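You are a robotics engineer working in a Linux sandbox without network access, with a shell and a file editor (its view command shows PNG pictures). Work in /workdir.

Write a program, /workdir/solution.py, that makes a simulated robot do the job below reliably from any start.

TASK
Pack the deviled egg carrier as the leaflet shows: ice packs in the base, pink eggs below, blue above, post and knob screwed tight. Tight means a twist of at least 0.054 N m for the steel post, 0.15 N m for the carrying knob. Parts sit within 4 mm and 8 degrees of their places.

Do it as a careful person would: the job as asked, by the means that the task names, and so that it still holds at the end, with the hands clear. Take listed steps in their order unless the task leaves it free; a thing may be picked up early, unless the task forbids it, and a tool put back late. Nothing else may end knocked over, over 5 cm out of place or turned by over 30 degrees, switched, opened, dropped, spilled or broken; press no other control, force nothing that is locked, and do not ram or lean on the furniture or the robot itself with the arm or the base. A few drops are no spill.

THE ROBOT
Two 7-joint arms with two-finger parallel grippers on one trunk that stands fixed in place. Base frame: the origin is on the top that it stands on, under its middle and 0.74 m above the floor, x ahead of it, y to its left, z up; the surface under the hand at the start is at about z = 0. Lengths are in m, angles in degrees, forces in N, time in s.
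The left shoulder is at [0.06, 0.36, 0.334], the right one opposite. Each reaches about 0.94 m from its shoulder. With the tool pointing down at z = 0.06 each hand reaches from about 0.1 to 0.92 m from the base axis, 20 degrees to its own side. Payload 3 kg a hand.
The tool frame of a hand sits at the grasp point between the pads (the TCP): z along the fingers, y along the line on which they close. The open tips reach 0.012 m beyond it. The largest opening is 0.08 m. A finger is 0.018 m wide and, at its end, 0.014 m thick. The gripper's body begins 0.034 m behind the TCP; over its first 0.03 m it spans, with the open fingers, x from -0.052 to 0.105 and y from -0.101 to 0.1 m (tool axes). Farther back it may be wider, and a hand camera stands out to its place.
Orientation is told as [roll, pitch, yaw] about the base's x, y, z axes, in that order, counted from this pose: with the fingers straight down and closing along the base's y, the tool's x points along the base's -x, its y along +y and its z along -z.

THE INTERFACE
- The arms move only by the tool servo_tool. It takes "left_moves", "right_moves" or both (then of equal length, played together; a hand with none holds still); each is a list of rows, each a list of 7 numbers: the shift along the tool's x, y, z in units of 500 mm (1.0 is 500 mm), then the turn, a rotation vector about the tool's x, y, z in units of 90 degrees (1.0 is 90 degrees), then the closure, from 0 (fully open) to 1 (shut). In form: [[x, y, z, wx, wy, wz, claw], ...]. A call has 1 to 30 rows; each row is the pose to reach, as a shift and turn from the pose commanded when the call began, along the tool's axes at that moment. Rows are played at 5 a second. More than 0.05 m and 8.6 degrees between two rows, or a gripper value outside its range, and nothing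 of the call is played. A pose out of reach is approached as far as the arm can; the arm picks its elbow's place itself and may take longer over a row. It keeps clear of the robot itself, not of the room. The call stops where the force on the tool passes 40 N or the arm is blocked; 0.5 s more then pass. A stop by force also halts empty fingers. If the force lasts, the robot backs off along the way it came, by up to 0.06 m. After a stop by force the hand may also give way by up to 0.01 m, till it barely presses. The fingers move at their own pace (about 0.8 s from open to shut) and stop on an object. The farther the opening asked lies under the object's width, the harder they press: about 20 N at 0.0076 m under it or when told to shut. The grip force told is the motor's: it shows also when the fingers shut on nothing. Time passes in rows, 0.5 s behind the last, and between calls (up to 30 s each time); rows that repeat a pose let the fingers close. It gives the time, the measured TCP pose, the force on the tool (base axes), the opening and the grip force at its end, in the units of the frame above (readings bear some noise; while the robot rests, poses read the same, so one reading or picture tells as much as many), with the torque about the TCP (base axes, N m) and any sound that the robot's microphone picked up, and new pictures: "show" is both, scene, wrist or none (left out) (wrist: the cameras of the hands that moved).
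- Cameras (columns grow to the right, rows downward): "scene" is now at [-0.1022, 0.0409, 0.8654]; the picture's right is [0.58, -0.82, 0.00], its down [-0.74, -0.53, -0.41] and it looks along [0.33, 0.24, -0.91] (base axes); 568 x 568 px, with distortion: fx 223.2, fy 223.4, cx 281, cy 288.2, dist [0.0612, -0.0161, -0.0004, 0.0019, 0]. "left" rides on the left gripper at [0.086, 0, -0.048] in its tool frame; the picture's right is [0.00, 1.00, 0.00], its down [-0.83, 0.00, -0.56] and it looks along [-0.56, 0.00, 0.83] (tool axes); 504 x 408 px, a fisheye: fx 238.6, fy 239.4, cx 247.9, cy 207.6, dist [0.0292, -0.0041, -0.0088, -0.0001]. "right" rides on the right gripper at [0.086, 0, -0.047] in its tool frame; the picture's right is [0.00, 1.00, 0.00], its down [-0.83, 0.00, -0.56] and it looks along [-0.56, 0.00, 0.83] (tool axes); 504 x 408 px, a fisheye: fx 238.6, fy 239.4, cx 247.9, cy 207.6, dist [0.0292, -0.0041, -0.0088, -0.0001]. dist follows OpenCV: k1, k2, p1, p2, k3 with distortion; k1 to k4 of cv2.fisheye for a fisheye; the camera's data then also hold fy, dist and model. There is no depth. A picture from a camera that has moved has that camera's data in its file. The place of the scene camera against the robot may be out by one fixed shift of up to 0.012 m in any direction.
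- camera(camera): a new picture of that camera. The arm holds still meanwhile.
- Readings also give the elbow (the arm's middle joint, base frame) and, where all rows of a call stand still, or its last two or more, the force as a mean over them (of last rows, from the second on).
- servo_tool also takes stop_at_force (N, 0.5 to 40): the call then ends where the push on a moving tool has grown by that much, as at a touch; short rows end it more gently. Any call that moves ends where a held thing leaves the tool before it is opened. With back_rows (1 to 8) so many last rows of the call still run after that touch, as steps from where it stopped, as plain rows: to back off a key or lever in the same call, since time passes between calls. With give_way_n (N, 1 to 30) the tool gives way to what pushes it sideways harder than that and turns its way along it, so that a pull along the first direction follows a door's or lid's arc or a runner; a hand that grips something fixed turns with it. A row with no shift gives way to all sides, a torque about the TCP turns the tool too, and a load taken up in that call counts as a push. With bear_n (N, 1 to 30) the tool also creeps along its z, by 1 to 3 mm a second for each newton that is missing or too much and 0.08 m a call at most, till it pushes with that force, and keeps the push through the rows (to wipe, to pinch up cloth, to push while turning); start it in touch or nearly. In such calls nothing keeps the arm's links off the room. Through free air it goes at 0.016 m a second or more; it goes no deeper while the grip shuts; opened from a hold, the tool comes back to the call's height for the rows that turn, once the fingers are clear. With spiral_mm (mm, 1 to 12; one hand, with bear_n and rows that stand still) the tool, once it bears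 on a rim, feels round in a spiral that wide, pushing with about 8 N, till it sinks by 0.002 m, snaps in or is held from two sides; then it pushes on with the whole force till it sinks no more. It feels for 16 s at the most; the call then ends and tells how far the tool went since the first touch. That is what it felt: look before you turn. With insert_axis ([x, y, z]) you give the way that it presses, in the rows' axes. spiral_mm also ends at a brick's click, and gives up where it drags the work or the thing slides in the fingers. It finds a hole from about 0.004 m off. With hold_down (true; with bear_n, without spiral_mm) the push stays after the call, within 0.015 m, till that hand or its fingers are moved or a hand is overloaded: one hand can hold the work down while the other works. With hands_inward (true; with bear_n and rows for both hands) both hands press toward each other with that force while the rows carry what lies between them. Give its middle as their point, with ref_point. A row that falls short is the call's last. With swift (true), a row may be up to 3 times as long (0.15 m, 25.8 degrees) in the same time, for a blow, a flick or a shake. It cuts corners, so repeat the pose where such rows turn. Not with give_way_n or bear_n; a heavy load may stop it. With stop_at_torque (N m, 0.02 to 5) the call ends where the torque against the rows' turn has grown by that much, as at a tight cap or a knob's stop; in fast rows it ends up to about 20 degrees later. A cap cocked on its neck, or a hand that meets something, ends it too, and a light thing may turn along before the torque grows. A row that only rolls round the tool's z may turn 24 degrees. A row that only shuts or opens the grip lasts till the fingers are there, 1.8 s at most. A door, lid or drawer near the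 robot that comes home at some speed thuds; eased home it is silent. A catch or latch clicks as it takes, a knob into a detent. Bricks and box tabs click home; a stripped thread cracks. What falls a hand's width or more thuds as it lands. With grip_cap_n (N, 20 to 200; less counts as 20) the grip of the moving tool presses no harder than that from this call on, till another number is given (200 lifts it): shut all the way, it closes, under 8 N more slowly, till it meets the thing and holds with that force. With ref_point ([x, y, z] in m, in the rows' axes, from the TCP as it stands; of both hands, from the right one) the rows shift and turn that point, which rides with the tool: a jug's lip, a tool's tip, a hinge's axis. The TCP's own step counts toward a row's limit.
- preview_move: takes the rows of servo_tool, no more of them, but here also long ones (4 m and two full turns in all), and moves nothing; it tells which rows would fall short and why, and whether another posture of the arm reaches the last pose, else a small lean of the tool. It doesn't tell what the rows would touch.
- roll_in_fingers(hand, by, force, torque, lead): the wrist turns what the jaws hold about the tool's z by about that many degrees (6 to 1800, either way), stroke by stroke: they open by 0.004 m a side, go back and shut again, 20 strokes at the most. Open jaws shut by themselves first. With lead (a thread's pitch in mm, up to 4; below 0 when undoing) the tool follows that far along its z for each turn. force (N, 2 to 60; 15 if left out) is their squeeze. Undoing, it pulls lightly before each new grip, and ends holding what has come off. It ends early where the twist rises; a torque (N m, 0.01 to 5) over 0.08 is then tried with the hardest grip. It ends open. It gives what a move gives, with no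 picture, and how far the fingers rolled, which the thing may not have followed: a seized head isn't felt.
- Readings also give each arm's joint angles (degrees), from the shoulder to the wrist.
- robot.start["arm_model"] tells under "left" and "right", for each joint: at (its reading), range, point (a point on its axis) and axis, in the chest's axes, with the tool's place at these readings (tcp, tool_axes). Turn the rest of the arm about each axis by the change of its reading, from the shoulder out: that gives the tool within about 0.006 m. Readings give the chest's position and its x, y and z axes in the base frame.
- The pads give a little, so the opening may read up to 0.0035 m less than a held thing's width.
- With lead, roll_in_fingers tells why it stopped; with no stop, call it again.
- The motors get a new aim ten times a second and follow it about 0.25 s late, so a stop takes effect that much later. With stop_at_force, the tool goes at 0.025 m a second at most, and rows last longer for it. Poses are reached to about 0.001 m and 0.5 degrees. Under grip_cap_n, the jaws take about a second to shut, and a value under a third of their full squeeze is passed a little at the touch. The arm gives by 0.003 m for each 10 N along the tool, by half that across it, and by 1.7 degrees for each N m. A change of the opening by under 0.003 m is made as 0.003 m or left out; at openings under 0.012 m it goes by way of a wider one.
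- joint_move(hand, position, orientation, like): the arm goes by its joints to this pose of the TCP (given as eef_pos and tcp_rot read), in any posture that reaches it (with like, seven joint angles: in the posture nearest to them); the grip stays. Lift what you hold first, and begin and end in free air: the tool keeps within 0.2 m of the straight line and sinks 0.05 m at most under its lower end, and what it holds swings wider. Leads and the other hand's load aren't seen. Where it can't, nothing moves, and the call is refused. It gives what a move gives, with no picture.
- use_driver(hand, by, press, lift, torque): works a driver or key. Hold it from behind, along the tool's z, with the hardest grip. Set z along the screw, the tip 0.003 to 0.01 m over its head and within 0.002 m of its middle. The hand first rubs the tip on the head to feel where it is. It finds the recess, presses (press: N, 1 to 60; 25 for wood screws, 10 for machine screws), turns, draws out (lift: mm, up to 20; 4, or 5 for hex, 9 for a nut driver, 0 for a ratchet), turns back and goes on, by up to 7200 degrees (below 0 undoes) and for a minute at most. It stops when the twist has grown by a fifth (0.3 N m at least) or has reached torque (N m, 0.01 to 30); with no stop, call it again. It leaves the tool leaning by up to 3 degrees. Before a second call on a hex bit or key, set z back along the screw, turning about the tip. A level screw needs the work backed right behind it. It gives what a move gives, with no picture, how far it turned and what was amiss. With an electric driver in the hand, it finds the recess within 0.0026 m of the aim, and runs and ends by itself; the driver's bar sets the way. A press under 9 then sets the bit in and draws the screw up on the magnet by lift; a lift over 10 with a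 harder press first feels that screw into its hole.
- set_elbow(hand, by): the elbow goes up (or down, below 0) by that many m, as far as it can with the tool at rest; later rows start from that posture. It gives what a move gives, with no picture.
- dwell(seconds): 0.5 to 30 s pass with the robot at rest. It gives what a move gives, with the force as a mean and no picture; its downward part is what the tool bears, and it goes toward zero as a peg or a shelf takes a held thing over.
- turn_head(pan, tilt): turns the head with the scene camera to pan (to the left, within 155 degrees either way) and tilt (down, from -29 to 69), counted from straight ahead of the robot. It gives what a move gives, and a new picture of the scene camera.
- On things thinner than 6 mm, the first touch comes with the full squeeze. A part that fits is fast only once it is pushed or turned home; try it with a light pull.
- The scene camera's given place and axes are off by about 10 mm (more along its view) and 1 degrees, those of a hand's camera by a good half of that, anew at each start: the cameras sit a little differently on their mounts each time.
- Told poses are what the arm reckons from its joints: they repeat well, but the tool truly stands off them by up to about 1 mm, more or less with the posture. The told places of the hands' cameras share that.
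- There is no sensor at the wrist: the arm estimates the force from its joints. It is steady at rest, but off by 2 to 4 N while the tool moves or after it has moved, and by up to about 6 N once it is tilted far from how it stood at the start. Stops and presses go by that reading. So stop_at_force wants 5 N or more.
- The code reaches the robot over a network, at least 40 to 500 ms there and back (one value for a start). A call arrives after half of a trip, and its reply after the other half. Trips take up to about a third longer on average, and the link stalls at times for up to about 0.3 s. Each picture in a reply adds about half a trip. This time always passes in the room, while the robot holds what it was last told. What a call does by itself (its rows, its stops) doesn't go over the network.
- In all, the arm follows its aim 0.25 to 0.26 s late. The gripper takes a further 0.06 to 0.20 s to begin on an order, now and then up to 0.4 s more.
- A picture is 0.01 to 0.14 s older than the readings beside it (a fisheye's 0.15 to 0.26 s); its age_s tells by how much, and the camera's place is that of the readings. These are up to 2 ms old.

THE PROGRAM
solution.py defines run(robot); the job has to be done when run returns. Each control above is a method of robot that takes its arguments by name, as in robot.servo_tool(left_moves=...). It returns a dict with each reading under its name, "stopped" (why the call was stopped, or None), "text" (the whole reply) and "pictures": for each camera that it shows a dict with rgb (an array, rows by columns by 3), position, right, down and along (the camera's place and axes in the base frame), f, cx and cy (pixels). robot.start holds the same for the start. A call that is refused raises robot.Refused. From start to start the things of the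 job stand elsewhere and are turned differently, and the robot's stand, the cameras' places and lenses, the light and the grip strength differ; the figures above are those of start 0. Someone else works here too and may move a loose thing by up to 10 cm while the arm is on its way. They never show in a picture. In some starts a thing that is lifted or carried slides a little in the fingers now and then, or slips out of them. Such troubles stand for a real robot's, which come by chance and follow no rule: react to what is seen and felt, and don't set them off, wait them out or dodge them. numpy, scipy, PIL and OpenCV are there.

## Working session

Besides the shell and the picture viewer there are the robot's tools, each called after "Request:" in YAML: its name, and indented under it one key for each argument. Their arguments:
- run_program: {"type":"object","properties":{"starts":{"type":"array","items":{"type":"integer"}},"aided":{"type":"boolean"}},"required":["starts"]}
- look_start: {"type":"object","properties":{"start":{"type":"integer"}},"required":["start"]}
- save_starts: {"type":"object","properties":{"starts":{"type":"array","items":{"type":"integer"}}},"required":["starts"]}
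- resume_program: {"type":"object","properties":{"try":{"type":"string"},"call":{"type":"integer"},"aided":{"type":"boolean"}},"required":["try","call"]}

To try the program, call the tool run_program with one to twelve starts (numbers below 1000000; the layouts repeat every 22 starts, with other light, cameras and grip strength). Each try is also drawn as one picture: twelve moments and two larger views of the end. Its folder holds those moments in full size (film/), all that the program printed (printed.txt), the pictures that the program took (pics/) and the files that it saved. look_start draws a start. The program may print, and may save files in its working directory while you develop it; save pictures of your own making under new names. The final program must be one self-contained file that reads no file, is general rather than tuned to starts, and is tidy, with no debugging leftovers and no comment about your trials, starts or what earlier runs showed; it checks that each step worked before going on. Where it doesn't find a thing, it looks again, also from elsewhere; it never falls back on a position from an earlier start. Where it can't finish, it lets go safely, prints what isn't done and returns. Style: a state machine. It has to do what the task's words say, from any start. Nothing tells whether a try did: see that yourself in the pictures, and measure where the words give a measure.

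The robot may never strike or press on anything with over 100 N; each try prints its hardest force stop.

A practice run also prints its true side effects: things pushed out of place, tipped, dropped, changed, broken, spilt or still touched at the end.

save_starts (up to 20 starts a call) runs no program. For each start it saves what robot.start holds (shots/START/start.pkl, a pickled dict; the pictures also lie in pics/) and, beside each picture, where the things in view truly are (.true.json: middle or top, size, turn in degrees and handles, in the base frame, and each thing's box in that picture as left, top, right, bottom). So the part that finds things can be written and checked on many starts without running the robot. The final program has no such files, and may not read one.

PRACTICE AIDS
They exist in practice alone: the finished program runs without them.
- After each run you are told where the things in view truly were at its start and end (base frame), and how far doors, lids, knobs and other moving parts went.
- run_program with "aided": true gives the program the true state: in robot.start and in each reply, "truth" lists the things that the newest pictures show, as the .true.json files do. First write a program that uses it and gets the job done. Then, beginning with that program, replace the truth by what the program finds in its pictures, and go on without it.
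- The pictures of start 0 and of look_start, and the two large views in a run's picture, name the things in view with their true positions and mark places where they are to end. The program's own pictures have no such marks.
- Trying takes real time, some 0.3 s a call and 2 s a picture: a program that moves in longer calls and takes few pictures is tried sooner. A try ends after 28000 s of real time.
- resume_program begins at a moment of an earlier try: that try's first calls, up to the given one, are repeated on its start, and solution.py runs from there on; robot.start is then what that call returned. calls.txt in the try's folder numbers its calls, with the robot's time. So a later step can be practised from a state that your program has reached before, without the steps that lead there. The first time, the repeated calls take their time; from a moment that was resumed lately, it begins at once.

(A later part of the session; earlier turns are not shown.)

```bash
cd /workdir && cat src/a_arm.py src/b_room.py
```

```text
"""Packs the deviled egg carrier: ice packs, lower tray, pink eggs, post, upper tray, blue eggs, cover, knob.

Lengths are in metres and angles in degrees unless a name says otherwise. Poses are 4 x 4 matrices in the base frame.
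"""
import contextlib
import heapq
import itertools
from dataclasses import dataclass
from functools import cached_property

import cv2
import numpy as np
from scipy.optimize import least_squares
from scipy.sparse.csgraph import dijkstra
from scipy.spatial.distance import cdist
from scipy.spatial.transform import Rotation

HANDS = ('left', 'right')
OTHER = {'left': 'right', 'right': 'left'}


# ---------------------------------------------------------------------------------------------------------------------
# Poses
# ---------------------------------------------------------------------------------------------------------------------

def spin(axis, radians):
    """Rotation matrices about one coordinate axis, for any array of angles."""
    cos, sin = np.cos(radians), np.sin(radians)
    a, b = (axis + 1) % 3, (axis + 2) % 3
    out = np.zeros(np.shape(radians) + (3, 3))
    out[..., axis, axis] = 1
    out[..., a, a] = out[..., b, b] = cos
    out[..., a, b], out[..., b, a] = -sin, sin
    return out


def pose(x=0., y=0., z=0., yaw=0., pitch=0., roll=0.):
    out = np.eye(4)
    out[:3, :3] = spin(2, np.radians(yaw)) @ spin(1, np.radians(pitch)) @ spin(0, np.radians(roll))
    out[:3, 3] = x, y, z
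    return out


SAME = np.eye(4)
HALF_TURN = pose(yaw=180)
DOWN = np.diag([-1., 1., -1., 1.])


def shifted(frame, by):
    out = frame.copy()
    out[..., :3, 3] += by
    return out


def carried(frame, points):
    return points @ np.swapaxes(frame[..., :3, :3], -1, -2) + frame[..., None, :3, 3]


def yaw_of(frame):
    return float(np.degrees(np.arctan2(frame[1, 0], frame[0, 0])))


def tilt_of(frame):
    return float(np.degrees(np.arccos(min(1., abs(frame[2, 2])))))


def wrapped(angle, period=360.):
    return (angle + period / 2) % period - period / 2


def apart(a, b):
    return float(np.hypot(*(a[:2, 3] - b[:2, 3])))


def turn_between(a, b):
    return float(np.degrees(Rotation.from_matrix(a[:3, :3].T @ b[:3, :3]).magnitude()))


def between(a, b, shares):
    """Poses on the straight way from a to b."""
    shares = np.asarray(shares, float)[:, None]
    turn = Rotation.from_matrix(a[:3, :3].T @ b[:3, :3]).as_rotvec()
    out = np.tile(np.eye(4), (len(shares), 1, 1))
    out[:, :3, :3] = a[:3, :3] @ Rotation.from_rotvec(shares * turn).as_matrix()
    out[:, :3, 3] = a[:3, 3] + shares * (b[:3, 3] - a[:3, 3])
    return out


# ---------------------------------------------------------------------------------------------------------------------
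# The arms: kinematics and shape
# ---------------------------------------------------------------------------------------------------------------------

SHOULDER = {'left': np.array([.06, .36, .334]), 'right': np.array([.06, -.36, .334])}
JOINT_SIGN = {'left': np.array([-1., 1, -1, 1, -1, 1, -1]), 'right': np.ones(7)}
JOINT_LOW = np.array([-164., -99, -164, 6, -164, -33, -209])
JOINT_HIGH = np.array([164., 99, 164, 174, 164, 179, 119])
JOINT_SPARE = np.array([10., 6, 10, 3, 5, 4, 14])
LINK = np.array([[0, 0, 0], [0, 0, 0], [0, 0, .316], [.0825, 0, 0], [-.0825, 0, .384], [0, 0, 0], [-.088, 0, 0]])
TOOL_LENGTH = .207


def link_frames(hand, joints):
    """Frames of the seven links and of the tool, for any array of postures."""
    angles = np.radians(np.asarray(joints, float) * JOINT_SIGN[hand])
    frames = np.zeros(angles.shape[:-1] + (8, 4, 4))
    frames[..., 3, 3] = 1
    axes, place = np.eye(3), SHOULDER[hand]
    for j in range(7):
        place = place + axes @ LINK[j]
        axes = axes @ spin(1 if j % 2 else 2, angles[..., j])
        frames[..., j, :3, :3], frames[..., j, :3, 3] = axes, place
    frames[..., 7, :3, :3], frames[..., 7, :3, 3] = axes, place + axes[..., 2] * TOOL_LENGTH
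    return frames


def tool_at(hand, joints):
    return link_frames(hand, joints)[..., 7, :, :]


def postures(hand, tool, last_joint=None):
    """All postures that reach a tool pose with room to the joint limits, in closed form over the last joint."""
    if last_joint is None:
        last_joint = np.arange(JOINT_LOW[6] + JOINT_SPARE[6], JOINT_HIGH[6] - JOINT_SPARE[6], 3.)
    a7 = np.radians(last_joint * JOINT_SIGN[hand][6])
    wrist_axes = tool[:3, :3] @ spin(2, -a7)
    reach = tool[:3, 3] - tool[:3, 2] * TOOL_LENGTH - wrist_axes @ LINK[6] - SHOULDER[hand]
    upper, fore = np.linalg.norm(LINK[2] + LINK[3]), np.linalg.norm(LINK[4])
    bend = np.arctan2(LINK[3, 0], LINK[2, 2]) + np.arctan2(LINK[3, 0], LINK[4, 2])
    found = []
    with np.errstate(invalid='ignore'):
        a4 = np.pi + bend - np.arccos((upper ** 2 + fore ** 2 - (reach ** 2).sum(1)) / (2 * upper * fore))
        in_fore = (LINK[2] + LINK[3]) @ spin(1, a4) + LINK[4]
        in_wrist = np.einsum('nji,nj->ni', wrist_axes, reach)
        side = np.sign(in_fore[:, 0])
        for flip in (1, -1):
            a6 = (np.arctan2(-in_wrist[:, 0], in_wrist[:, 2])
                  + flip * np.arccos(in_fore[:, 2] / np.hypot(in_wrist[:, 0], in_wrist[:, 2])))
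            turned = np.einsum('nij,nj->ni', spin(1, a6), in_wrist)
            a5 = np.arctan2(-turned[:, 1] * side, turned[:, 0] * side)
            axes = wrist_axes @ spin(1, -a6) @ spin(2, -a5) @ spin(1, -a4)
            for lean in (1, -1):
                a1 = np.arctan2(lean * axes[:, 1, 2], lean * axes[:, 0, 2])
                a2 = lean * np.arccos(np.clip(axes[:, 2, 2], -1, 1))
                a3 = np.arctan2(lean * axes[:, 2, 1], -lean * axes[:, 2, 0])
                found.append(np.stack([a1, a2, a3, a4, a5, a6, a7], 1))
        joints = np.degrees(np.vstack(found)) * JOINT_SIGN[hand]
        joints[:, 5] = (joints[:, 5] + 90) % 360 - 90
        return joints[((joints >= JOINT_LOW + JOINT_SPARE) & (joints <= JOINT_HIGH - JOINT_SPARE)).all(1)]


def strain(joints):
    """How awkward postures are: 0 for an upright, unwound arm that is far from its limits."""
    joints = np.asarray(joints)
    room = np.minimum(joints - JOINT_LOW, JOINT_HIGH - joints) / JOINT_SPARE
    return ((np.abs(joints[..., 2]) + np.abs(joints[..., 4])) / 100 + np.abs(joints[..., 6]) / 600
            + (np.clip(2.5 - room, 0, None) ** 2).sum(-1) / 4)


def balls(start, end, count, radius):
    return np.column_stack([np.linspace(start, end, count), np.full(count, radius)])


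LINK_BALLS = {
    0: balls((0, -.05, -.06), (0, -.05, -.06), 1, .06),
    1: np.vstack([balls((0, -.075, 0), (0, .075, 0), 3, .06), balls((0, 0, .07), (0, 0, .19), 3, .06)]),
    2: np.vstack([balls((0, 0, -.09), (0, 0, -.04), 2, .06), balls((.04, .04, -.025), (.0825, .07, 0), 2, .062)]),
    3: np.vstack([balls((0, 0, 0), (0, -.07, 0), 2, .062), balls((-.05, -.035, .035), (-.0825, 0, .11), 3, .06)]),
    4: np.vstack([balls((0, 0, -.22), (0, .04, -.17), 2, .056), balls((0, .075, -.13), (0, .09, -.06), 3, .036),
                  balls((0, .02, 0), (0, .082, 0), 2, .053)]),
    5: np.vstack([balls((-.04, 0, 0), (-.088, 0, .02), 2, .053), balls((-.088, 0, -.04), (-.088, 0, 0), 2, .05)]),
}
HAND_BALLS = np.vstack([
    balls((-.009, -.09, -.047), (-.009, .09, -.047), 13, .012), balls((.009, -.09, -.047), (.009, .09, -.047), 13, .012),
    balls((0, -.073, -.072), (0, .073, -.072), 7, .031), balls((0, -.073, -.098), (0, .073, -.098), 5, .031),
    balls((-.04, -.007, -.056), (-.04, .007, -.056), 2, .013), balls((-.035, 0, -.075), (.05, 0, -.09), 4, .02),
    balls((.085, 0, -.062), (.097, 0, -.068), 2, .017), balls((.075, 0, -.085), (.095, 0, -.085), 2, .018),
    balls((0, 0, -.135), (0, 0, -.135), 1, .046), balls((0, -.072, -.135), (0, .072, -.135), 5, .026)])
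TRUNK_BALLS = np.vstack([balls((0, 0, .1), (-.1, 0, .87), 16, .035), balls((-.1, 0, .88), (-.1, 0, .88), 1, .07)]
                        + [balls((.06, y, .06), (.06, y, .12), 2, .075) for y in (-.36, .36)]
                        + [balls((.06, y, .17), (.06, y, .26), 4, .06) for y in (-.36, .36)])


def finger_balls(opening):
    one = np.vstack([balls((-.003, .007, .005), (.003, .007, .005), 2, .0072),
                     balls((-.003, .007, -.005), (.003, .007, -.005), 2, .0072),
                     balls((0, .011, -.014), (0, .017, -.026), 2, .0105)]) + (0, opening / 2, 0, 0)
    return np.vstack([one, one * (1, -1, 1, 1)])


def placed_balls(frame, shape):
    centres = carried(frame, shape[..., :3])
    return np.concatenate([centres, np.broadcast_to(shape[..., 3:], centres.shape[:-1] + (1,))], -1)


def arm_balls(hand, frames, links=tuple(LINK_BALLS)):
    """Balls that fill an arm's links. The left arm is the mirror image of the right one."""
    mirror = (1, JOINT_SIGN[hand][0], 1, 1)
    return np.concatenate([placed_balls(frames[..., link, :, :], LINK_BALLS[link] * mirror) for link in links], -2)


def whole_arm(hand, joints):
    frames = link_frames(hand, joints)
    return np.vstack([arm_balls(hand, frames), placed_balls(frames[7], np.vstack([HAND_BALLS, finger_balls(.08)]))])


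def ball_gap(these, those):
    """For each set of moving balls, the least gap to one set of fixed balls."""
    gaps = (cdist(these[..., :3].reshape(-1, 3), those[:, :3]) - those[:, 3]).min(1).reshape(these.shape[:-1])
    return (gaps - these[..., 3]).min(-1)


# ---------------------------------------------------------------------------------------------------------------------
# Free room and ways through it
# ---------------------------------------------------------------------------------------------------------------------

FAR_ENOUGH = .04
ARM_MARGIN = .025
HAND_MARGIN = .003
WALL_MARGIN = .006
TRUNK_MARGIN = .012
TRAVEL_MARGIN = .02
LOAD_TILT = 40.


def box(frame, half_x, half_y, top, corner=0., slope=0.):
    """An upright box that stands on the table, with rounded corners and a top that may rise along its x."""
    return [frame[0, 3], frame[1, 3], np.radians(yaw_of(frame)), half_x, half_y, corner, top, slope]


ROBOT_FEET = [box(pose(0, 0), .075, .045, .12, .02), box(pose(.02, .36), .115, .1, .022, .03),
              box(pose(.02, -.36), .115, .1, .022, .03)]


def plan_distance(points, boxes):
    """Signed distance in plan view between points and boxes, pair by pair, and each point's x along its box."""
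    dx, dy = points[..., 0] - boxes[..., 0], points[..., 1] - boxes[..., 1]
    cos, sin = np.cos(boxes[..., 2]), np.sin(boxes[..., 2])
    along = dx * cos + dy * sin
    qx = np.abs(along) - boxes[..., 3] + boxes[..., 5]
    qy = np.abs(dy * cos - dx * sin) - boxes[..., 4] + boxes[..., 5]
    return np.hypot(qx.clip(0), qy.clip(0)) + np.maximum(qx, qy).clip(None, 0) - boxes[..., 5], along


def box_gap(spheres, boxes):
    """For each set of balls, the least gap to any box, counted up to FAR_ENOUGH."""
    flat = spheres.reshape(-1, 4)
    gaps = np.full(len(flat), FAR_ENOUGH)
    tops = boxes[:, 6] + boxes[:, 7] * boxes[:, 3]
    low = np.flatnonzero(flat[:, 2] - flat[:, 3] < tops.max() + FAR_ENOUGH)
    reach = flat[low, 3:] + FAR_ENOUGH
    near = cdist(flat[low, :2], boxes[:, :2]) < np.hypot(boxes[:, 3], boxes[:, 4]) + reach
    ball, which = np.nonzero(near & (flat[low, 2:3] - reach < tops))
    points, boxes = flat[low[ball]], boxes[which]
    side, along = plan_distance(points, boxes)
    above = (points[:, 2] - boxes[:, 6] - boxes[:, 7] * along) / np.hypot(1, boxes[:, 7])
    distance = np.hypot(side.clip(0), above.clip(0)) + np.maximum(side, above).clip(None, 0)
    np.minimum.at(gaps, low[ball], distance - points[:, 3])
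    return gaps.reshape(spheres.shape[:-1]).min(-1)


def hand_shape(opening):
    return np.vstack([HAND_BALLS + (0, 0, 0, HAND_MARGIN), finger_balls(opening)])


class Space:
    """The room that one arm has between the table, the walls, things on the table and the rest of the robot."""

    def __init__(self, hand, walls, boxes, other_joints=None, opening=.08, load=None, load_up=None):
        self.hand, self.walls, self.load_up = hand, walls, load_up
        self.boxes = np.array(ROBOT_FEET + list(boxes))
        self.other = None if other_joints is None else whole_arm(OTHER[hand], other_joints) + (0, 0, 0, .03)
        self.tool_shape = np.vstack([hand_shape(opening)] + ([] if load is None else [load]))

    def room_gap(self, spheres):
        to_walls = (self.walls - WALL_MARGIN - spheres[..., :2]).min(-1)
        gap = np.minimum((np.minimum(to_walls, spheres[..., 2]) - spheres[..., 3]).min(-1), box_gap(spheres, self.boxes))
        return gap if self.other is None else np.minimum(gap, ball_gap(spheres, self.other))

    def tool_gap(self, tools, shapes=None):
        spheres = placed_balls(tools, self.tool_shape if shapes is None else shapes)
        return np.minimum(self.room_gap(spheres), ball_gap(spheres, TRUNK_BALLS) - TRUNK_MARGIN)

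    def arm_gap(self, frames):
        links = self.room_gap(arm_balls(self.hand, frames, (1, 2, 3, 4, 5)) + (0, 0, 0, ARM_MARGIN))
        trunk = ball_gap(arm_balls(self.hand, frames, (2, 3, 4, 5)), TRUNK_BALLS)
        upper = arm_balls(self.hand, frames, (0, 1))[..., None, :, :]
        outer = np.concatenate([arm_balls(self.hand, frames, (4, 5)) + (0, 0, 0, ARM_MARGIN),
                                placed_balls(frames[..., 7, :, :], self.tool_shape[::2])], -2)[..., None, :]
        own = (np.linalg.norm(outer[..., :3] - upper[..., :3], axis=-1) - outer[..., 3] - upper[..., 3]).min((-1, -2))
        return np.minimum(links, np.minimum(trunk, own))

    def gap(self, joints):
        frames = link_frames(self.hand, joints)
        return np.minimum(self.tool_gap(frames[..., 7, :, :]), self.arm_gap(frames))

    def free_postures(self, tool, margin=0., count=40):
        """The least strained postures at a tool pose whose links keep clear, best first."""
        options = postures(self.hand, tool)
        options = options[np.argsort(strain(options))]
        options = options[::len(options) // count + 1]
        return options[self.arm_gap(link_frames(self.hand, options)) > margin] if len(options) else options

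    def route(self, start, goal, tries=120):
        """Postures that lead from start to goal through free room, or None."""
        ends = np.array([start, goal])
        end_gaps = self.gap(ends)
        end_tilt = self.load_tilt(ends).max()

        def passable(joints):
            eased = (end_gaps - .002 + .0006 * cdist(joints, ends, 'chebyshev')).min(1)
            return (self.gap(joints) > np.minimum(eased, TRAVEL_MARGIN)) & (self.load_tilt(joints) < end_tilt + LOAD_TILT)

        def open_line(a, b):
            line = np.linspace(a, b, int(np.abs(b - a) @ (1, 1, .7, .8, .4, .4, .2) / 2.5) + 3)
            return passable(line[2::5]).all() and passable(line).all()

        if open_line(start, goal):
            return [goal]
        escapes = [(0, 0, rise) for rise in (.04, .09, .15, .22, .32)] + [(-.05, 0, .04), (0, -.05, .02)]
        tools, shares = tool_at(self.hand, ends), (.3, .5, .7)
        stops = [(shifted(tool, by), end) for tool, end in zip(tools, ends) for by in escapes]
        stops += [(shifted(tool, (0, 0, rise)), start + share * (goal - start))
                  for tool, share in zip(between(*tools, shares), shares) for rise in (.04, .15)]
        stops = [nearest_posture(self.hand, tool, like) for tool, like in stops]
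        nodes = np.array([start, goal] + [joints for joints in stops if joints is not None])
        dice = np.random.default_rng(0)
        for spread in (0, 15, 35):
            if spread:
                pairs, share = dice.choice(nodes, (2, 150)), dice.random((150, 1))
                extra = pairs[0] * share + pairs[1] * (1 - share) + dice.normal(0, spread, (150, 7))
                extra = extra.clip(JOINT_LOW + JOINT_SPARE, JOINT_HIGH - JOINT_SPARE)
                nodes = np.vstack([nodes, extra[passable(extra)][:30]])
            way = lazy_search(nodes, open_line, tries)
            if way is not None:
                return way
        return None

    def load_tilt(self, joints):
        if self.load_up is None:
            return np.zeros(len(joints))
        return np.degrees(np.arccos((tool_at(self.hand, joints)[:, 2, :3] @ self.load_up).clip(-1, 1)))


def nearest_posture(hand, tool, like, within=75.):
    """The posture at a tool pose that is most like a given one, or None if there is only a quite different one."""
    last = (like[6] + np.arange(-45, 45.1, 1.)).clip(JOINT_LOW[6] + JOINT_SPARE[6], JOINT_HIGH[6] - JOINT_SPARE[6])
    options = postures(hand, tool, last)
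    options = options[np.abs(options - like).max(1, initial=0) < within]
    return options[np.argmin(((options - like) ** 2).sum(1))] if len(options) else None


def lazy_search(nodes, open_line, tries):
    """The quickest chain from node 0 to node 1, where a link is only tested once the best chain needs it."""
    cost = cdist(nodes, nodes, 'chebyshev') + .2 * cdist(nodes, nodes) + 40
    cost[0, 1] = cost[1, 0] = 0
    tested = set()
    for _ in range(tries):
        before = dijkstra(cost, indices=1, return_predecessors=True)[1]
        if before[0] < 0:
            return None
        chain = [0]
        while chain[-1] != 1:
            chain.append(before[chain[-1]])
        for a, b in zip(chain, chain[1:]):
            if (a, b) not in tested and not open_line(nodes[a], nodes[b]):
                cost[a, b] = cost[b, a] = 0
                break
            tested.add((a, b))
        else:
            return list(nodes[chain[1:]])
    return None
```

```bash
cd /workdir && cat dev/rec.py && cat src/c_view.py src/d_parts.py
```

```text
class Recorder:
    """Development only: logs every call and reply, and every close fit."""
    def __init__(self, robot):
        import time
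        self.r, self.start, self.Refused, self.log, self.t0, self.clock = robot, robot.start, robot.Refused, [('start', {}, robot.start)], time.time(), time.time
        self.fits, self.notes, self.marks = [], [], []
        if not all(h in (robot.start.get('pictures') or {}) for h in HANDS):
            pictures = {h: self.camera(camera=h)['pictures'][h] for h in HANDS}
            self.start = dict(self.dwell(seconds=.5), pictures=pictures); self.log[0] = ('start', {}, self.start)
    def __getattr__(self, name):
        def call(**k):
            try:
                reply = getattr(self.r, name)(**k)
            except self.Refused as e:
                self.log.append((name, k, str(e))); self.notes.append((len(self.log) - 1, 'refused ' + str(e)[:150])); raise
            self.log.append((name, k, reply)); return reply
        return call
    def save(self, rig):
        import pickle, time
        cams = {n: (c.fix, c.wood) for n, c in rig.cameras.items()}
        pickle.dump(self.log, open('log.pkl', 'wb')); pickle.dump(dict(fits=self.fits, notes=self.notes, cams=cams, marks=self.marks), open('dev.pkl', 'wb'))
        open('notes.txt', 'w').write('\n'.join(f'{i:4d} {n}' for i, n in self.notes) + '\n')
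        print('calls', len(self.log), 'real', round(self.clock() - self.t0), 'cpu', round(time.process_time()))


def snapshot(packer):
    t = packer.table; plain = lambda things: [dict(vars(x), kind=x.kind.name, frame=x.frame.tolist()) for x in things]
    return dict(walls=t.walls.tolist(), stands=np.array(t.stands).tolist(), clutter=np.array(t.clutter).tolist(), loose=plain(t.loose), stack=plain(t.stack),
                parked={h: j.tolist() for h, j in packer.parked.items()}, cams={n: (c.fix.tolist(), None if c.wood is None else c.wood.tolist()) for n, c in packer.rig.cameras.items()})


def restore(packer, s):
    kinds = {k.name: k for k in (BASE, PACK, TRAY, PINK, BLUE, POST, COVER, KNOB, BLOCK, BOARD)}
    made = lambda things: [Thing(**{k: v for k, v in dict(x, kind=kinds[x['kind']], frame=np.array(x['frame'])).items() if k in Thing.__dataclass_fields__}) for x in things]
    t = packer.table = Table(np.array(s['walls'])); t.stands, t.clutter, t.loose, t.stack = s['stands'], s['clutter'], made(s['loose']), made(s['stack'])
    packer.tuned = True; packer.parked.update({h: np.array(j) for h, j in s['parked'].items()}); packer.planner = Planner(t, packer.parked)
    for n, (fix, wood) in s['cams'].items(): packer.rig.cameras[n].fix, packer.rig.cameras[n].wood = np.array(fix), None if wood is None else np.array(wood)


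def run(robot):
    import sys, traceback
    rec = Recorder(robot); packer = Packer(rec); G = globals(); plain = G['sighted']; look = packer.rig.look
    def looked(name):
        view = look(name); view.index = len(rec.log) - 1; return view
    def logged(thing, views, table, *a, **k):
        out = plain(thing, views, table, *a, **k)
        f = sys._getframe(1); f = f.f_back if f.f_code.co_name == 'look_for' else f
        rec.fits.append(dict(state=f.f_code.co_name, step=len(table.stack), held=packer.taken_at is not None and packer.plan.thing is thing, kind=thing.kind.name, guess=thing.frame.copy(), views=[getattr(v, 'index', None) for v in views], args=a, kw=k, out=out,
                             others=[(t.kind.name, t.frame.copy()) for t in table.things([thing])]))
        return out
    def say(words):
        rec.notes.append((len(rec.log) - 1, f'{packer.rig.state["time"]:5.0f} s  {words}'))
        if words.startswith(('trouble', 'not ', 'the carrier')): print(rec.notes[-1][1][:110])
    sat = G['sits']
    def sits_(thing, step, table, strict):
        out = sat(thing, step, table, strict); off = np.linalg.inv(nearest_seat(thing, step, table)) @ thing.frame
        if sys._getframe(1).f_code.co_name == 'check': say(f'   off by {(off[:3, 3] * 1000).round(1)} mm, turned {wrapped(yaw_of(off), 180):.1f}, tilted {tilt_of(off):.1f} {out}')
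        return out
    G['sits'] = sits_
    chosen = G['next_move']
    def moved(planner, joints):
        p, step = chosen(planner, joints)
        if p: say(f'PLAN {p.hand} {p.thing.kind.name} at {p.thing.frame[:3, 3].round(3)} lean {tilt_of(p.take.tool):.0f} width {p.grip.width:.3f} cost {p.cost:.1f} ' + ('' if step else f'to {p.put.tool[:2, 3].round(3)}'))
        return p, step
    choose = packer.choose
    def choose_():
        rec.marks.append((packer.rig.state['time'], snapshot(packer)))
        if len(packer.table.stack) >= G.get('STOP_AT', 99): return None
        return choose()
    choose_.__name__ = 'choose'
    packer.rig.look, G['sighted'], packer.say, G['next_move'], packer.choose = looked, logged, say, moved, choose_
    if 'RESUME' in G:
        restore(packer, G['RESUME']); packer.get_bearings = choose_
    try:
        G['probe'](packer) if 'probe' in G else packer.run()
    except Exception:
        rec.notes.append((len(rec.log) - 1, traceback.format_exc())); print(traceback.format_exc()[-600:])
    finally:
        rec.save(packer.rig)


# ---------------------------------------------------------------------------------------------------------------------
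# Pictures
# ---------------------------------------------------------------------------------------------------------------------

# Each material's range of tints, as log(red / green) and log(blue / green) counted from the table's wood.
TINTS = {'wood': ((.02, .06), (-.1, -.38)), 'white': ((-.27, .37), (-.24, .2)), 'teal': ((-.62, .35), (-2.5, .2)),
         'navy': ((-.68, .95), (-1., 1.2)), 'blue': ((-.48, .48), (-.68, .68)), 'pink': ((.04, .47), (.3, .56)),
         'yolk': ((-.07, -.6), (0, -1.5)), 'red': ((.6, -.1), (2., .2)), 'green': ((-.7, -.4), (-1.8, -.5))}


class Camera:
    """What is learnt about one camera: how it truly sits on its mount, and how it renders the table's wood."""

    def __init__(self):
        self.fix = np.zeros(6)
        self.wood = None


class View:
    """One picture with its geometry. Pixels that show the robot itself or the lens's border are masked out."""

    def __init__(self, picture, camera, robot_balls):
        self.camera = camera
        self.rgb = np.asarray(picture['rgb'])
        self.told_place = np.array(picture['position'], float)
        axes = np.array([picture['right'], picture['down'], picture['along']], float).T
        self.told_axes = Rotation.from_matrix(axes).as_matrix()
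        self.focal = np.array([picture['f'], picture['fy']])
        self.centre = np.array([picture['cx'], picture['cy']])
        self.dist = np.array(picture['dist'], float)
        self.fisheye = picture['model'] == 'fisheye'
        self.aim()
        self.clear = self.clear_pixels(robot_balls)
        red, green, blue = cv2.split(np.log(cv2.GaussianBlur(self.rgb.astype(np.float32), (0, 0), .7) + 3))
        self.tint = np.dstack([red - green, blue - green, (red + green + blue) / 3])
        self.looks = {'pale': 3 * self.tint[..., 2], 'dark': -2 * self.tint[..., 2]}

    @cached_property
    def shares(self):
        """For each material, how likely each pixel is to show it."""
        tints, weights = self.tint[..., :2] - self.camera.wood[:2].astype(np.float32), []
        for start, end in np.float32(list(TINTS.values())):
            along = ((tints - start) @ (end - start) / ((end - start) ** 2).sum()).clip(0, 1)
            miss = ((tints - start - along[..., None] * (end - start)) ** 2).sum(-1)
            weights.append(1 / (miss + .003) ** 2)
        return dict(zip(TINTS, np.uint8(255 * (weights / np.sum(weights, 0)))))

    def likeness(self, look):
        """An image that is about 1 higher on surfaces of that look than beside them."""
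        if look == 'cool':
            return ((np.float32(self.camera.wood[0] - .06) - self.tint[..., 0]) / .2).clip(0, 1)
        if look not in self.looks:
            self.looks[look] = sum(self.shares[name] / np.float32(255) for name in look.split())
        return self.looks[look]

    def aim(self):
        self.place = self.told_place + self.told_axes @ self.camera.fix[:3]
        self.axes = self.told_axes @ cv2.Rodrigues(self.camera.fix[3:])[0]

    def project(self, points):
        seen, k = (points - self.place) @ self.axes, self.dist
        if self.fisheye:
            radius = np.hypot(seen[..., 0], seen[..., 1]) + 1e-12
            angle = np.arctan2(radius, seen[..., 2])
            bent = angle * np.polyval([*k[3::-1], 1], np.minimum(angle, 1.3) ** 2)
            return seen[..., :2] * (bent / radius)[..., None] * self.focal + self.centre
        flat = seen[..., :2] / np.maximum(seen[..., 2:], 1e-3)
        square = (flat ** 2).sum(-1, keepdims=True)
        bent = flat * np.polyval([k[4], k[1], k[0], 1], np.minimum(square, 3.5))
        return (bent + 2 * flat * (flat @ k[[3, 2]])[..., None] + square * k[[3, 2]]) * self.focal + self.centre

    def sight(self, pixels):
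        """Directions of a hand camera's pixels, in the camera's own axes."""
        flat = (pixels - self.centre) / self.focal
        bent = np.linalg.norm(flat, axis=-1, keepdims=True) + 1e-12
        angle = bent
        for _ in range(6):
            angle = bent / np.polyval([*self.dist[3::-1], 1], angle ** 2)
        return np.concatenate([flat * np.sin(angle) / bent, np.cos(angle)], -1)

    def clear_pixels(self, robot_balls):
        clear = np.full(self.rgb.shape[:2], 0 if self.fisheye else 1, np.uint8)
        if self.fisheye:
            cv2.circle(clear, tuple(int(v) for v in self.centre), int(1.08 * self.focal[0]), 1, -1)
            clear[int(self.centre[1] + .58 * self.focal[1]):] = 0
        clear[:2] = clear[-2:] = clear[:, :2] = clear[:, -2:] = 0
        turns = np.linspace(0, 2 * np.pi, 12, endpoint=False)
        for *middle, radius in robot_balls:
            way = np.array(middle) - self.place
            if way @ self.axes[:, 2] > radius / 2 and np.linalg.norm(way) > 1.5 * radius:
                across = np.linalg.svd(way[None])[2][1:]
                rim = middle + 1.1 * radius * np.column_stack([np.cos(turns), np.sin(turns)]) @ across
                cv2.fillPoly(clear, [self.project(rim).clip(-3000, 3000).round().astype(np.int32)], 0)
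        return clear

    def sample(self, image, points, pixels=None):
        """An image's values where points are seen, and whether they are in clear view."""
        pixels = self.project(points) if pixels is None else pixels
        grid = pixels.reshape(len(pixels), -1, 2).clip(-9, 3000).astype(np.float32)
        values = cv2.remap(image, grid, None, cv2.INTER_LINEAR).reshape(pixels.shape[:-1] + image.shape[2:])
        return values, cv2.remap(self.clear, grid, None, cv2.INTER_NEAREST).reshape(pixels.shape[:-1]) > 0


def table_grid(xs, ys, height=0.):
    return np.stack([*np.meshgrid(xs, ys, indexing='ij'), np.full((len(xs), len(ys)), height)], -1)


def learn_wood(views):
    """Notes for each camera the tint of the table, which is the reddest of the large surfaces that it sees."""
    grid = table_grid(np.arange(.05, .7, .01), np.arange(-.4, .9, .01))
    for camera in {view.camera for view in views}:
        samples = [view.sample(view.tint, grid) for view in views if view.camera is camera]
        tints = np.vstack([tint[seen] for tint, seen in samples] + [np.zeros((1, 3))])
        low, high = np.percentile(tints[:, 0], (65, 90))
        camera.wood = np.median(tints[(tints[:, 0] >= low) & (tints[:, 0] <= high)], 0)


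def find_walls(views):
    """The x of the back wall and the y of the left wall: the lines at which the table's wood ends. None if unseen."""
    lines = np.arange(0, 1.1, .003), np.arange(-.6, 1.4, .003)
    support = [np.zeros(len(line)) for line in lines]
    for view in views:
        tint, seen = view.sample(view.tint, table_grid(*lines))
        red = cv2.blur(tint[..., 0] - view.camera.wood[0], (3, 3))
        for axis in (0, 1):
            inner, outer = np.roll(red, 3, axis), np.roll(red, -3, axis)
            wood = seen & (np.abs(red) < .09)
            ends = np.roll(wood, 3, axis) & np.roll(wood, 8, axis) & np.roll(seen, -3, axis) & (inner - outer > .08)
            beyond = np.roll(wood, -12, axis)
            support[axis] += ((inner - outer).clip(0, .2) / .2 * ends - 2 * beyond).sum(1 - axis)
    support = [np.convolve(counts, np.ones(3) / 3, 'same') for counts in support]
    if min(counts.max() for counts in support) < 12:
        return None
    return np.array([line[np.argmax(counts)] for line, counts in zip(lines, support)])


# ---------------------------------------------------------------------------------------------------------------------
# The things on the table. Each has its origin in the middle of its underside, with x along its length.
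# ---------------------------------------------------------------------------------------------------------------------

def slab(half_x, half_y, corner, *heights):
    """The corner points of a rounded rectangle, at each of some heights."""
    turns = np.radians([quarter + part for quarter in range(0, 360, 90) for part in np.linspace(.1, 89.9, 7)])
    ring = np.column_stack([np.cos(turns), np.sin(turns)])
    ring = ring * corner + np.sign(ring) * (half_x - corner, half_y - corner)
    return np.vstack([np.column_stack([ring, np.full(len(ring), height)]) for height in heights])


def drum(radius, *heights):
    return slab(radius, radius, radius, *heights)


@dataclass(frozen=True, eq=False)
class Kind:
    name: str
    tiers: tuple     # what it fills, as boxes: half length, half width, top, corner radius
    outlines: tuple  # how it looks, as convex pieces: points, look, roughness
    mark: tuple      # how it shows from above: height, half length, half width, corner radius, band width, look
    turns: int = 2   # how often it is the same in a full turn; 0 if it is round


def egg_kind(colour, look):
    white = [drum(share, height) * (.027, .0205, 1) for share, height in ((.45, 0), (.75, .006), (.97, .013), (1, .017))]
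    yolk = [drum(1, .018, .022) * (.0145, .0125, 1), drum(.008, .029)]
    return Kind(f'{colour} egg', ((.027, .0205, .018, .02), (.014, .013, .031, .013)),
                ((np.vstack(white), look, 0), (np.vstack(yolk), 'yolk wood', .0015)),
                (.021, .024, .024, .024, .011, colour))


BASE = Kind('base', ((.075, .067, .034, .005),),
            ((np.vstack([slab(.0737, .0659, .0055, 0), slab(.0747, .0666, .0055, .034)]), 'cool', 0),),
            (.017, .075, .067, .005, .03, 'teal blue'))
PACK = Kind('ice pack', ((.057, .015, .02, .004),),
            ((np.vstack([slab(.0528, .0108, .001, 0), slab(.0566, .0146, .0047, .004, .0185),
                         slab(.0551, .0131, .003, .02)]), 'navy blue', 0),), (.012, .057, .016, .004, .02, 'navy'))
TRAY = Kind('tray', ((.071, .063, .009, .005), (.011, .011, .042, .011)),
            ((slab(.0706, .0626, .0047, 0, .004), 'white', 0), (drum(.0065, .0425), 'dark', 0)),
            (.003, .071, .063, .005, .03, 'white'))
PINK, BLUE = egg_kind('pink', 'pink'), egg_kind('blue', 'blue teal')
POST = Kind('post', ((.006, .006, .123, .006),), ((drum(.006, .008, .109), 'dark', 0),), (), 0)
COVER = Kind('cover', ((.079, .071, .093, .004), (.017, .017, .107, .017)),
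             ((drum(.0168, .0925, .1075), 'teal blue', 0), (slab(.0777, .0698, .0046, 0, .092), 'white', .0008)),
             (.1, .018, .018, .018, .02, 'teal'))
KNOB = Kind('knob', ((.019, .019, .033, .019),),
            ((np.vstack([drum(.0183, .019, .03), drum(.0163, .033)]), 'teal blue', .0008),),
            (.025, .02, .02, .02, .02, 'teal'), 0)
BLOCK = Kind('block', ((.025, .025, .034, .001),), ((slab(.025, .025, .001, .034), 'pale', 0),),
             (.034, .025, .025, .001, .017, 'pale'), 4)
BOARD = Kind('board', ((.135, .075, .01, .012),), ((slab(.135, .075, .012, .01), 'pale', .001),),
             (.01, .135, .075, .012, .03, 'pale'))
EGGS = (PINK, BLUE)


def boxes_of(kind, frame):
    """The boxes that a thing fills, grown by as much as its tilt needs."""
    lean = np.sin(np.radians(tilt_of(frame))) if frame[2, 2] > 0 else 1.
    return [box(shifted(frame, frame[:3, 2] * top / 2), half_x + lean * top / 2, half_y + lean * top / 2,
                frame[2, 3] + top * frame[2, 2].clip(0) + lean * half_y, corner)
            for half_x, half_y, top, corner in kind.tiers]
```

```bash
cd /workdir && cat src/e_find.py src/f_rig.py
```

```text
# ---------------------------------------------------------------------------------------------------------------------
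# Finding things in pictures
# ---------------------------------------------------------------------------------------------------------------------

CELL = .003
EDGE_WEIGHT = .5
BARE = .55
STAND_WIDTH = .42
STAND_SLOPE = 1.4
CLUTTER_HEIGHT = .08

# How far a pose may be off: metres along the thing's x, y, z and radians about them.
FLAT = np.array([.02, .02, .0005, 1e-4, 1e-4, .5])
FREE = np.array([.02, .02, .01, .3, .3, .5])


def outline(view, points, count=64):
    """Points spread round the outline of a convex piece as a view sees it, and the outward direction in the picture."""
    ways = points - view.place
    axes = np.linalg.svd(ways.mean(0)[None])[2]
    seen = ways @ axes.T
    flat = seen[:, 1:] / np.abs(seen[:, :1]).clip(1e-3)
    ring = cv2.convexHull(np.float32(flat * 1000), returnPoints=False)[:, 0]
    corners = points[np.append(ring, ring[0])]
    unit = (corners - view.place) / np.linalg.norm(corners - view.place, axis=1, keepdims=True)
    run = np.append(0, np.cumsum(np.linalg.norm(np.diff(unit, axis=0), axis=1))) * view.focal[0]
    stops = np.linspace(0, run[-1], int(np.clip(run[-1] / 3, 10, count)), endpoint=False)
    behind, here, ahead = (np.column_stack([np.interp(stops + by, run[:-1], column, period=run[-1])
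                                            for column in corners[:-1].T]) for by in (-1, 0, 1))
    along = view.project(ahead) - view.project(behind)
    outward = along[:, ::-1] * (1, -1) / np.linalg.norm(along, axis=1, keepdims=True).clip(1e-9)
    return here, outward * np.sign((outward * (view.project(here) - view.project(points.mean(0)))).sum())


def edges(view, image, points, outward, reach):
    """Across each outline point, the offset in pixels at which a look ends (NaN if nowhere), and if it is in view."""
    offsets = np.arange(-reach - 3, reach + 3.1, .5)
    pixels = view.project(points)[:, None] + offsets[:, None] * outward[:, None]
    values, seen = view.sample(image, None, pixels)
    seen = seen[:, np.abs(offsets) < 3.1].all(1)
    drop = np.minimum(values[:, :-12], values[:, 3:-9]) - np.maximum(values[:, 9:-3], values[:, 12:])
    slope = values[:, 5:-7] - values[:, 7:-5]
    best = np.argmax((drop.clip(None, .8) + .5 * slope.clip(0, 1)) * np.exp(-.5 * (offsets[6:-6] / reach) ** 2), axis=1)
    rows = np.arange(len(points))
    colours = view.sample(view.rgb, None, pixels)[0].astype(float)
    change = np.linalg.norm(colours[:, 2:] - colours[:, :-2], axis=-1)
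    window = best[:, None] + np.arange(1, 10)
    weights = change[rows[:, None], window] ** 3 + 1e-9
    found = (offsets[window + 1] * weights).sum(1) / weights.sum(1)
    return np.where(seen & (drop[rows, best] > .3), found, np.nan), seen


def nudged(frame, by):
    step = np.eye(4)
    step[:3, :3], step[:3, 3] = cv2.Rodrigues(by[3:])[0], by[:3]
    return frame @ step


def marks_of(pieces, frame, views, reach, hidden=None):
    """The edges that lie near a thing's outlines, view by view; and how many outline points are in view."""
    marks, in_view = [], 0
    for view, (corners, look, roughness) in itertools.product(views, pieces):
        points, outward = outline(view, carried(frame, corners))
        offsets, seen = edges(view, view.likeness(look), points, outward, reach)
        if hidden is not None:
            seen &= ~hidden(view, points)
        used = seen & ~np.isnan(offsets)
        in_view += int(seen.sum())
        slack = np.hypot(1, roughness * view.focal[0] / np.linalg.norm(points.mean(0) - view.place))
        aims, outward = ((view.project(points) * outward).sum(1) + offsets) / slack, outward / slack
        marks.append((view, carried(np.linalg.inv(frame), points[used]), outward[used], aims[used]))
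    return marks, in_view


def misses(marks, frame):
    """By how many pixels a thing's outlines miss those edges if it has a given pose."""
    return np.concatenate([(view.project(carried(frame, own)) * outward).sum(1) - aims
                           for view, own, outward, aims in marks] + [[]])


def fit(pieces, guess, views, doubt, reaches=(8, 5, 3, 2), hidden=None):
    """Moves a guessed pose till its outlines lie on the edges in the pictures.

    Gives the pose, the share of the outline in view that agrees with it, and how many outline points were in view.
    """
    by = np.zeros(6)
    for reach in reaches:
        marks, in_view = marks_of(pieces, nudged(guess, by), views, reach, hidden)
        miss = misses(marks, nudged(guess, by))
        slopes = np.column_stack([(misses(marks, nudged(guess, by + step)) - miss) / 1e-5 for step in np.eye(6) * 1e-5])
        step = np.zeros(6)
        for tolerance in np.geomspace(reach, reach / 4, 5):
            weighted = slopes.T / (1 + ((miss + slopes @ step) / tolerance) ** 2) ** 2 / 4
            step = -np.linalg.solve(weighted @ slopes + np.diag(doubt ** -2), weighted @ miss + by / doubt ** 2)
        by = by + step
    frame = nudged(guess, by)
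    return frame, float((np.abs(misses(marks, frame)) < 1.2).sum() / max(in_view, 1)), in_view


def shared_details(views):
    """For details that two views show: the numbers of both views, and the sight lines in their cameras' axes."""
    sift = cv2.SIFT_create(nfeatures=1200, contrastThreshold=.012, enable_precise_upscale=True)
    details, pairs = [], []
    for view in views:
        grey = cv2.normalize(view.tint[..., 2].clip(2.5, None), None, 0, 255, cv2.NORM_MINMAX, cv2.CV_8U)
        points, codes = sift.detectAndCompute(grey, cv2.erode(view.clear, np.ones((7, 7))))
        details.append((view.sight(cv2.KeyPoint_convert(points)), codes, np.array([point.size for point in points])))
    for a, b in itertools.combinations(range(len(views)), 2):
        for best, second in cv2.BFMatcher().knnMatch(details[a][1], details[b][1], k=2):
            if best.distance < .75 * second.distance and details[a][2][best.queryIdx] < 9:
                pairs.append((a, b, *details[a][0][best.queryIdx], *details[b][0][best.trainIdx]))
    return np.array(pairs).reshape(-1, 8)


def calibrate(views, pairs, things=()):
    """Finds how the hand cameras truly sit: so that the sight lines to shared details meet.

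    That leaves their height open. It is settled by things that stand on the table, whose places are refined as well.
    """
    cameras = list({view.camera: None for view in views})
    a, b = pairs[:, :2].T.astype(int)

    def unpacked(values):
        fixes, slips = values[:6 * len(cameras)].reshape(-1, 6), values[6 * len(cameras):].reshape(-1, 3)
        for view in views:
            view.camera.fix = fixes[cameras.index(view.camera)]
            view.aim()
        return [level(thing.frame, 0.) @ pose(x, y, 0, 1000 * turn) for thing, (x, y, turn) in zip(things, slips)]

    def all_misses(values):
        frames = unpacked(values)
        places, axes = np.array([view.place for view in views]), np.array([view.axes for view in views])
        first, second = np.einsum('nij,nj->ni', axes[a], pairs[:, 2:5]), np.einsum('nij,nj->ni', axes[b], pairs[:, 5:])
        span = places[b] - places[a]
        scale = np.sqrt((np.cross(first, span) ** 2 + np.cross(second, span) ** 2).sum(1) + 1e-12)
        return np.concatenate([(np.cross(first, second) * span).sum(1) / scale * views[0].focal[0], values * 10]
                              + [EDGE_WEIGHT * misses(each, frame) for each, frame in zip(marks, frames)])

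    values = np.concatenate([camera.fix for camera in cameras] + [np.zeros(3 * len(things))])
    for tolerance in (1, .5, .3) if things else (4, 2, 1, .5, .3):
        marks = [marks_of(thing.kind.outlines[:1], frame, views_of(views, frame, 12), 1.5 + 2 * tolerance)[0]
                 for thing, frame in zip(things, unpacked(values))]
        values = least_squares(all_misses, values, loss='cauchy', f_scale=tolerance, x_scale=.01, ftol=1e-4).x
    for thing, frame in zip(things, unpacked(values)):
        thing.frame = frame


def views_of(views, frame, count=6):
    """The nearest views that have a place in clear sight."""
    point = frame[None, :3, 3] + (0, 0, .01)
    views = [view for view in views if view.sample(view.clear, point)[1][0]]
    return sorted(views, key=lambda view: np.linalg.norm(view.place - point))[:count]


def from_above(views, look, xs, ys, height):
    """How like a look each cell of a level plane is, as a mean over the views; and whether any view sees it."""
    grid = table_grid(xs, ys, height)
    total, weight = np.zeros((2, len(xs), len(ys)), np.float32)
    for view in views:
        values, seen = view.sample(view.likeness(look), grid)
        if look == 'pale':
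            on_wood = seen * view.sample(view.likeness('wood yolk'), grid)[0]
            usual = cv2.blur(values * on_wood, (99, 99)) / (cv2.blur(on_wood, (99, 99)) + 1e-6)
            values = ((values - usual) * on_wood).clip(-.5, 1.2)
        nearness = seen * ((view.place[2] - height) / ((grid - view.place) ** 2).sum(-1)) ** 2
        total += values * nearness
        weight += nearness
    return total / (weight + 1e-9), weight > 0


def candidates(kind, views, xs, ys, count, floor=0.):
    """The likeliest poses of a kind of thing that lies at some height, by how well its mark fits the views from above."""
    height, half_x, half_y, corner, band, look = kind.mark
    image, seen = from_above(views, look, xs, ys, floor + height)
    span = np.arange(-(size := int((np.hypot(half_x, half_y) + .02) / CELL)), size + 1) * CELL
    yaws = np.arange(0, 360 / kind.turns, 10 if half_x > .03 else 22.5) if kind.turns and corner < half_x else [0.]
    scores = []
    for yaw in yaws:
        rim = plan_distance(table_grid(span, span), np.array(box(pose(yaw=yaw), half_x, half_y, 0, corner)))[0]
        inside, around = (rim < 0) & (rim > -band), (rim > .003) & (rim < .016)
        scores.append(cv2.filter2D(image, -1, inside / inside.sum() - around / around.sum()))
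    best, score = np.argmax(scores, 0), np.max(scores, 0) * seen
    found = []
    while len(found) < count and score.max() > .22:
        i, j = np.unravel_index(np.argmax(score), score.shape)
        found.append((pose(xs[i], ys[j], floor, yaws[best[i, j]]), score[i, j]))
        cv2.circle(score, (int(j), int(i)), int(max(1.6 * half_y, .03) / CELL), 0, -1)
    return found


def pin_down(kind, guess, views, doubt):
    """A thing's pose from a rough place, with its turn still open; and how well the pictures agree."""
    views = views_of(views, guess)
    if not views:
        return guess, 0.
    round_mark = kind.mark[3] == kind.mark[1]
    yaws = [0] if kind.turns != 2 or kind in (PACK, BOARD) else np.arange(0, 180, 22.5) if round_mark else (0, 90)
    trials = [fit(kind.outlines, guess @ pose(yaw=yaw), views[:4], doubt, (7, 5, 3)) for yaw in yaws]
    return fit(kind.outlines, max(trials, key=lambda trial: trial[1])[0], views, doubt, (5, 3, 2, 2))[:2]


def find(kind, views, xs, ys, count, taken):
    """Up to count things of a kind that lie on the table outside the boxes that are taken, the surest first."""
    found = []
    for guess, score in candidates(kind, views, xs, ys, count + 8):
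        others = np.array(taken + [each for _, frame in found for each in boxes_of(kind, frame)])
        if plan_distance(guess[:3, 3], others)[0].min() > .004:
            frame, agreement = pin_down(kind, guess, views, FREE if kind in EGGS else FLAT)
            if agreement > .45 and apart(frame, guess) < .015:
                found.append((agreement + score, frame))
    return [frame for _, frame in sorted(found, key=lambda each: -each[0])[:count]]


def find_stands(views, walls):
    """The leaflets' sloping stands along the back wall, as wedges."""
    xs, ys = np.arange(walls[0] - .25, walls[0] - .06, CELL), np.arange(-.9, walls[1] - .01, CELL)
    wood = from_above(views, 'wood', xs, ys, 0.)[0]
    covered = np.percentile(wood[xs > walls[0] - .185], 85, axis=0) < BARE
    covered = np.concatenate([[0], cv2.medianBlur(np.uint8(covered)[None], 9)[0], [0]])
    stands = []
    for first, last in np.flatnonzero(np.diff(covered)).reshape(-1, 2):
        if (last - first) * CELL > STAND_WIDTH / 2:
            bare = wood[xs < walls[0] - .13, max(first, last - int(STAND_WIDTH / CELL)):last] > BARE
            feet = xs[np.argmax(np.cumsum(bare - .3, 0), 0)]
            depth = walls[0] - (np.median(feet[feet > xs[0]]) if (feet > xs[0]).any() else xs[0])
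            stands.append(box(pose(walls[0] - depth / 2, ys[last - 3] - STAND_WIDTH / 2), depth / 2,
                              STAND_WIDTH / 2 + .008, STAND_SLOPE * depth / 2, slope=STAND_SLOPE))
    return stands


def find_clutter(views, walls, known):
    """Tiles that cover whatever else stands on the table or is not seen. By the back wall, that may be a stand."""
    xs, ys = np.arange(.09, walls[0] - .04, .01), np.arange(-.7, walls[1] - .03, .01)
    from_known = plan_distance(table_grid(xs, ys)[:, :, None], np.array(known))[0].min(-1)
    filled = (from_above(views, 'wood', xs, ys, 0.)[0] < BARE) & (from_known > .015)
    filled = cv2.morphologyEx(np.uint8(filled), cv2.MORPH_OPEN, np.ones((3, 3)))
    tiles = filled[:len(xs) // 3 * 3, :len(ys) // 3 * 3].reshape(len(xs) // 3, 3, -1, 3).sum((1, 3))
    tops = (STAND_SLOPE * (xs[:, None] - walls[0] + .23) * (from_known > .1)).clip(CLUTTER_HEIGHT)
    return [box(pose(xs[i], ys[j]), .022, .022, tops[i, j], .01) for i, j in np.argwhere(tiles > 1) * 3 + 1]


# ---------------------------------------------------------------------------------------------------------------------
# The robot's controls
# ---------------------------------------------------------------------------------------------------------------------

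FULL_OPENING = .08
TOUCH = 7.
LIGHT_GRIP = .35
LEFT_THE_TOOL = 'left the tool'


class Trouble(Exception):
    """A step did not go as planned."""


class Setback(Trouble):
    """Trouble that leaves no doubt about where the things are."""


class Rig:
    """The robot's controls in terms of poses, and its latest readings."""

    def __init__(self, robot):
        self.robot, self.state = robot, dict(robot.start)
        self.cameras = {name: Camera() for name in HANDS + ('scene',)}
        self.asked = {hand: self.opening(hand) for hand in HANDS}
        self.mounts = {}
        for hand in HANDS:
            picture, frame = robot.start['pictures'][hand], np.eye(4)
            frame[:3] = np.array([picture[key] for key in ('right', 'down', 'along', 'position')]).T
            self.mounts[hand] = np.linalg.inv(self.tool(hand)) @ frame

    def call(self, name, **arguments):
        try:
            reply = getattr(self.robot, name)(**arguments)
        except self.robot.Refused as refusal:
            raise Setback(f'{name} was refused: {refusal}') from refusal
        self.state.update(reply)
        return reply

    def tool(self, hand):
        roll, pitch, yaw = self.state[hand + '_tcp_rot']
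        return pose(*self.state[hand + '_eef_pos'], yaw, pitch, roll) @ DOWN

    def joints(self, hand):
        return np.array(self.state[hand + '_joint angles'], float)

    def opening(self, hand):
        return float(self.state[hand + '_gripper_width'])

    def grip_force(self, hand):
        return float(self.state[hand + '_grip_force'])

    def pinching(self, hand):
        """Whether the fingers press on something. A light grip shows only in some of the readings."""
        for _ in range(6):
            if self.grip_force(hand) >= LIGHT_GRIP:
                return self.opening(hand) > .005
            self.call('dwell', seconds=.5)
        return False

    def move(self, hand, name, arguments):
        """Makes a move, and takes it up again if a light grip was mistaken for a lost one. Tells why it was stopped."""
        for _ in range(5):
            stopped = self.call(name, **arguments())['stopped']
            if not (stopped and LEFT_THE_TOOL in stopped and self.pinching(hand)):
                break
        return stopped

    def view_of(self, name, picture):
        parts = [TRUNK_BALLS]
        for hand in HANDS:
            if hand == name:
                parts += [arm_balls(hand, link_frames(hand, self.joints(hand)), (0, 1, 2, 3)),
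                          placed_balls(self.tool(hand), finger_balls(self.opening(hand))) - (0, 0, 0, .005)]
            else:
                parts.append(whole_arm(hand, self.joints(hand)))
        return View(picture, self.cameras[name], np.vstack(parts) + (0, 0, 0, .008))

    def look(self, name):
        return self.view_of(name, self.call('camera', camera=name)['pictures'][name])

    def aim(self, hand, target, heading, lean, distance):
        """The tool pose at which the hand's camera looks at a point."""
        tool = pose(yaw=heading) @ DOWN @ pose(pitch=lean)
        return shifted(tool, target - (tool @ self.mounts[hand] @ (0, 0, distance, 1))[:3])

    def swing(self, hand, goal, splits=3):
        """Goes straight in joint space, in pieces so short that the arm has no cause to seek a way of its own."""
        start = self.joints(hand)
        track = tool_at(hand, np.linspace(start, goal, 13))[:, :3, 3]
        bow = np.linalg.norm(track - np.linspace(track[0], track[-1], 13), axis=1).max()
        if not splits or (bow < .12 and track[:, 2].min() > track[[0, -1], 2].min() - .03):
            tool = tool_at(hand, goal) @ DOWN
            angles = Rotation.from_matrix(tool[:3, :3]).as_euler('xyz', True)
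            try:
                stopped = self.move(hand, 'joint_move', lambda: dict(
                    hand=hand, position=tool[:3, 3].tolist(), orientation=angles.tolist(), like=goal.tolist()))
            except Setback:
                if not splits:
                    raise
            else:
                if stopped:
                    raise Trouble(f'the {hand} arm was stopped on its way: {stopped}')
                return
        self.swing(hand, (start + goal) / 2, splits - 1)
        self.swing(hand, goal, splits - 1)

    def glide(self, hand, tool):
        """Goes a short way through free air, if it can in the posture that the arm has."""
        joints = nearest_posture(hand, tool, self.joints(hand), 45)
        if joints is not None:
            with contextlib.suppress(Setback):
                return self.swing(hand, joints, splits=0)
        self.slide(hand, [tool], stop_at_force=2 * TOUCH)

    def rows(self, hand, goals, step):
        start = last = self.tool(hand)
        rows = []
        for goal, length in zip(goals, np.broadcast_to(step, len(goals))):
            count = int(max(np.linalg.norm((goal - last)[:3, 3]) / length, turn_between(last, goal) / 7)) + 1
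            for move in np.linalg.inv(start) @ between(last, goal, np.arange(1, count + 1) / count):
                turn = Rotation.from_matrix(move[:3, :3]).as_rotvec()
                rows.append([*(move[:3, 3] / .5).tolist(), *(turn * 2 / np.pi).tolist(),
                             1 - self.asked[hand] / FULL_OPENING])
            last = goal
        return rows

    def slide(self, hand, goals, step=.015, **options):
        """Moves the tool straight from pose to pose, in rows of some length. Tells why it was stopped, if it was."""
        return self.move(hand, 'servo_tool', lambda: {hand + '_moves': self.rows(hand, goals, step), **options})

    def set_opening(self, hand, opening, **options):
        self.asked[hand] = float(np.clip(opening, 0, FULL_OPENING))
        self.call('servo_tool', **{hand + '_moves': self.rows(hand, [self.tool(hand)], 1.)}, **options)
```

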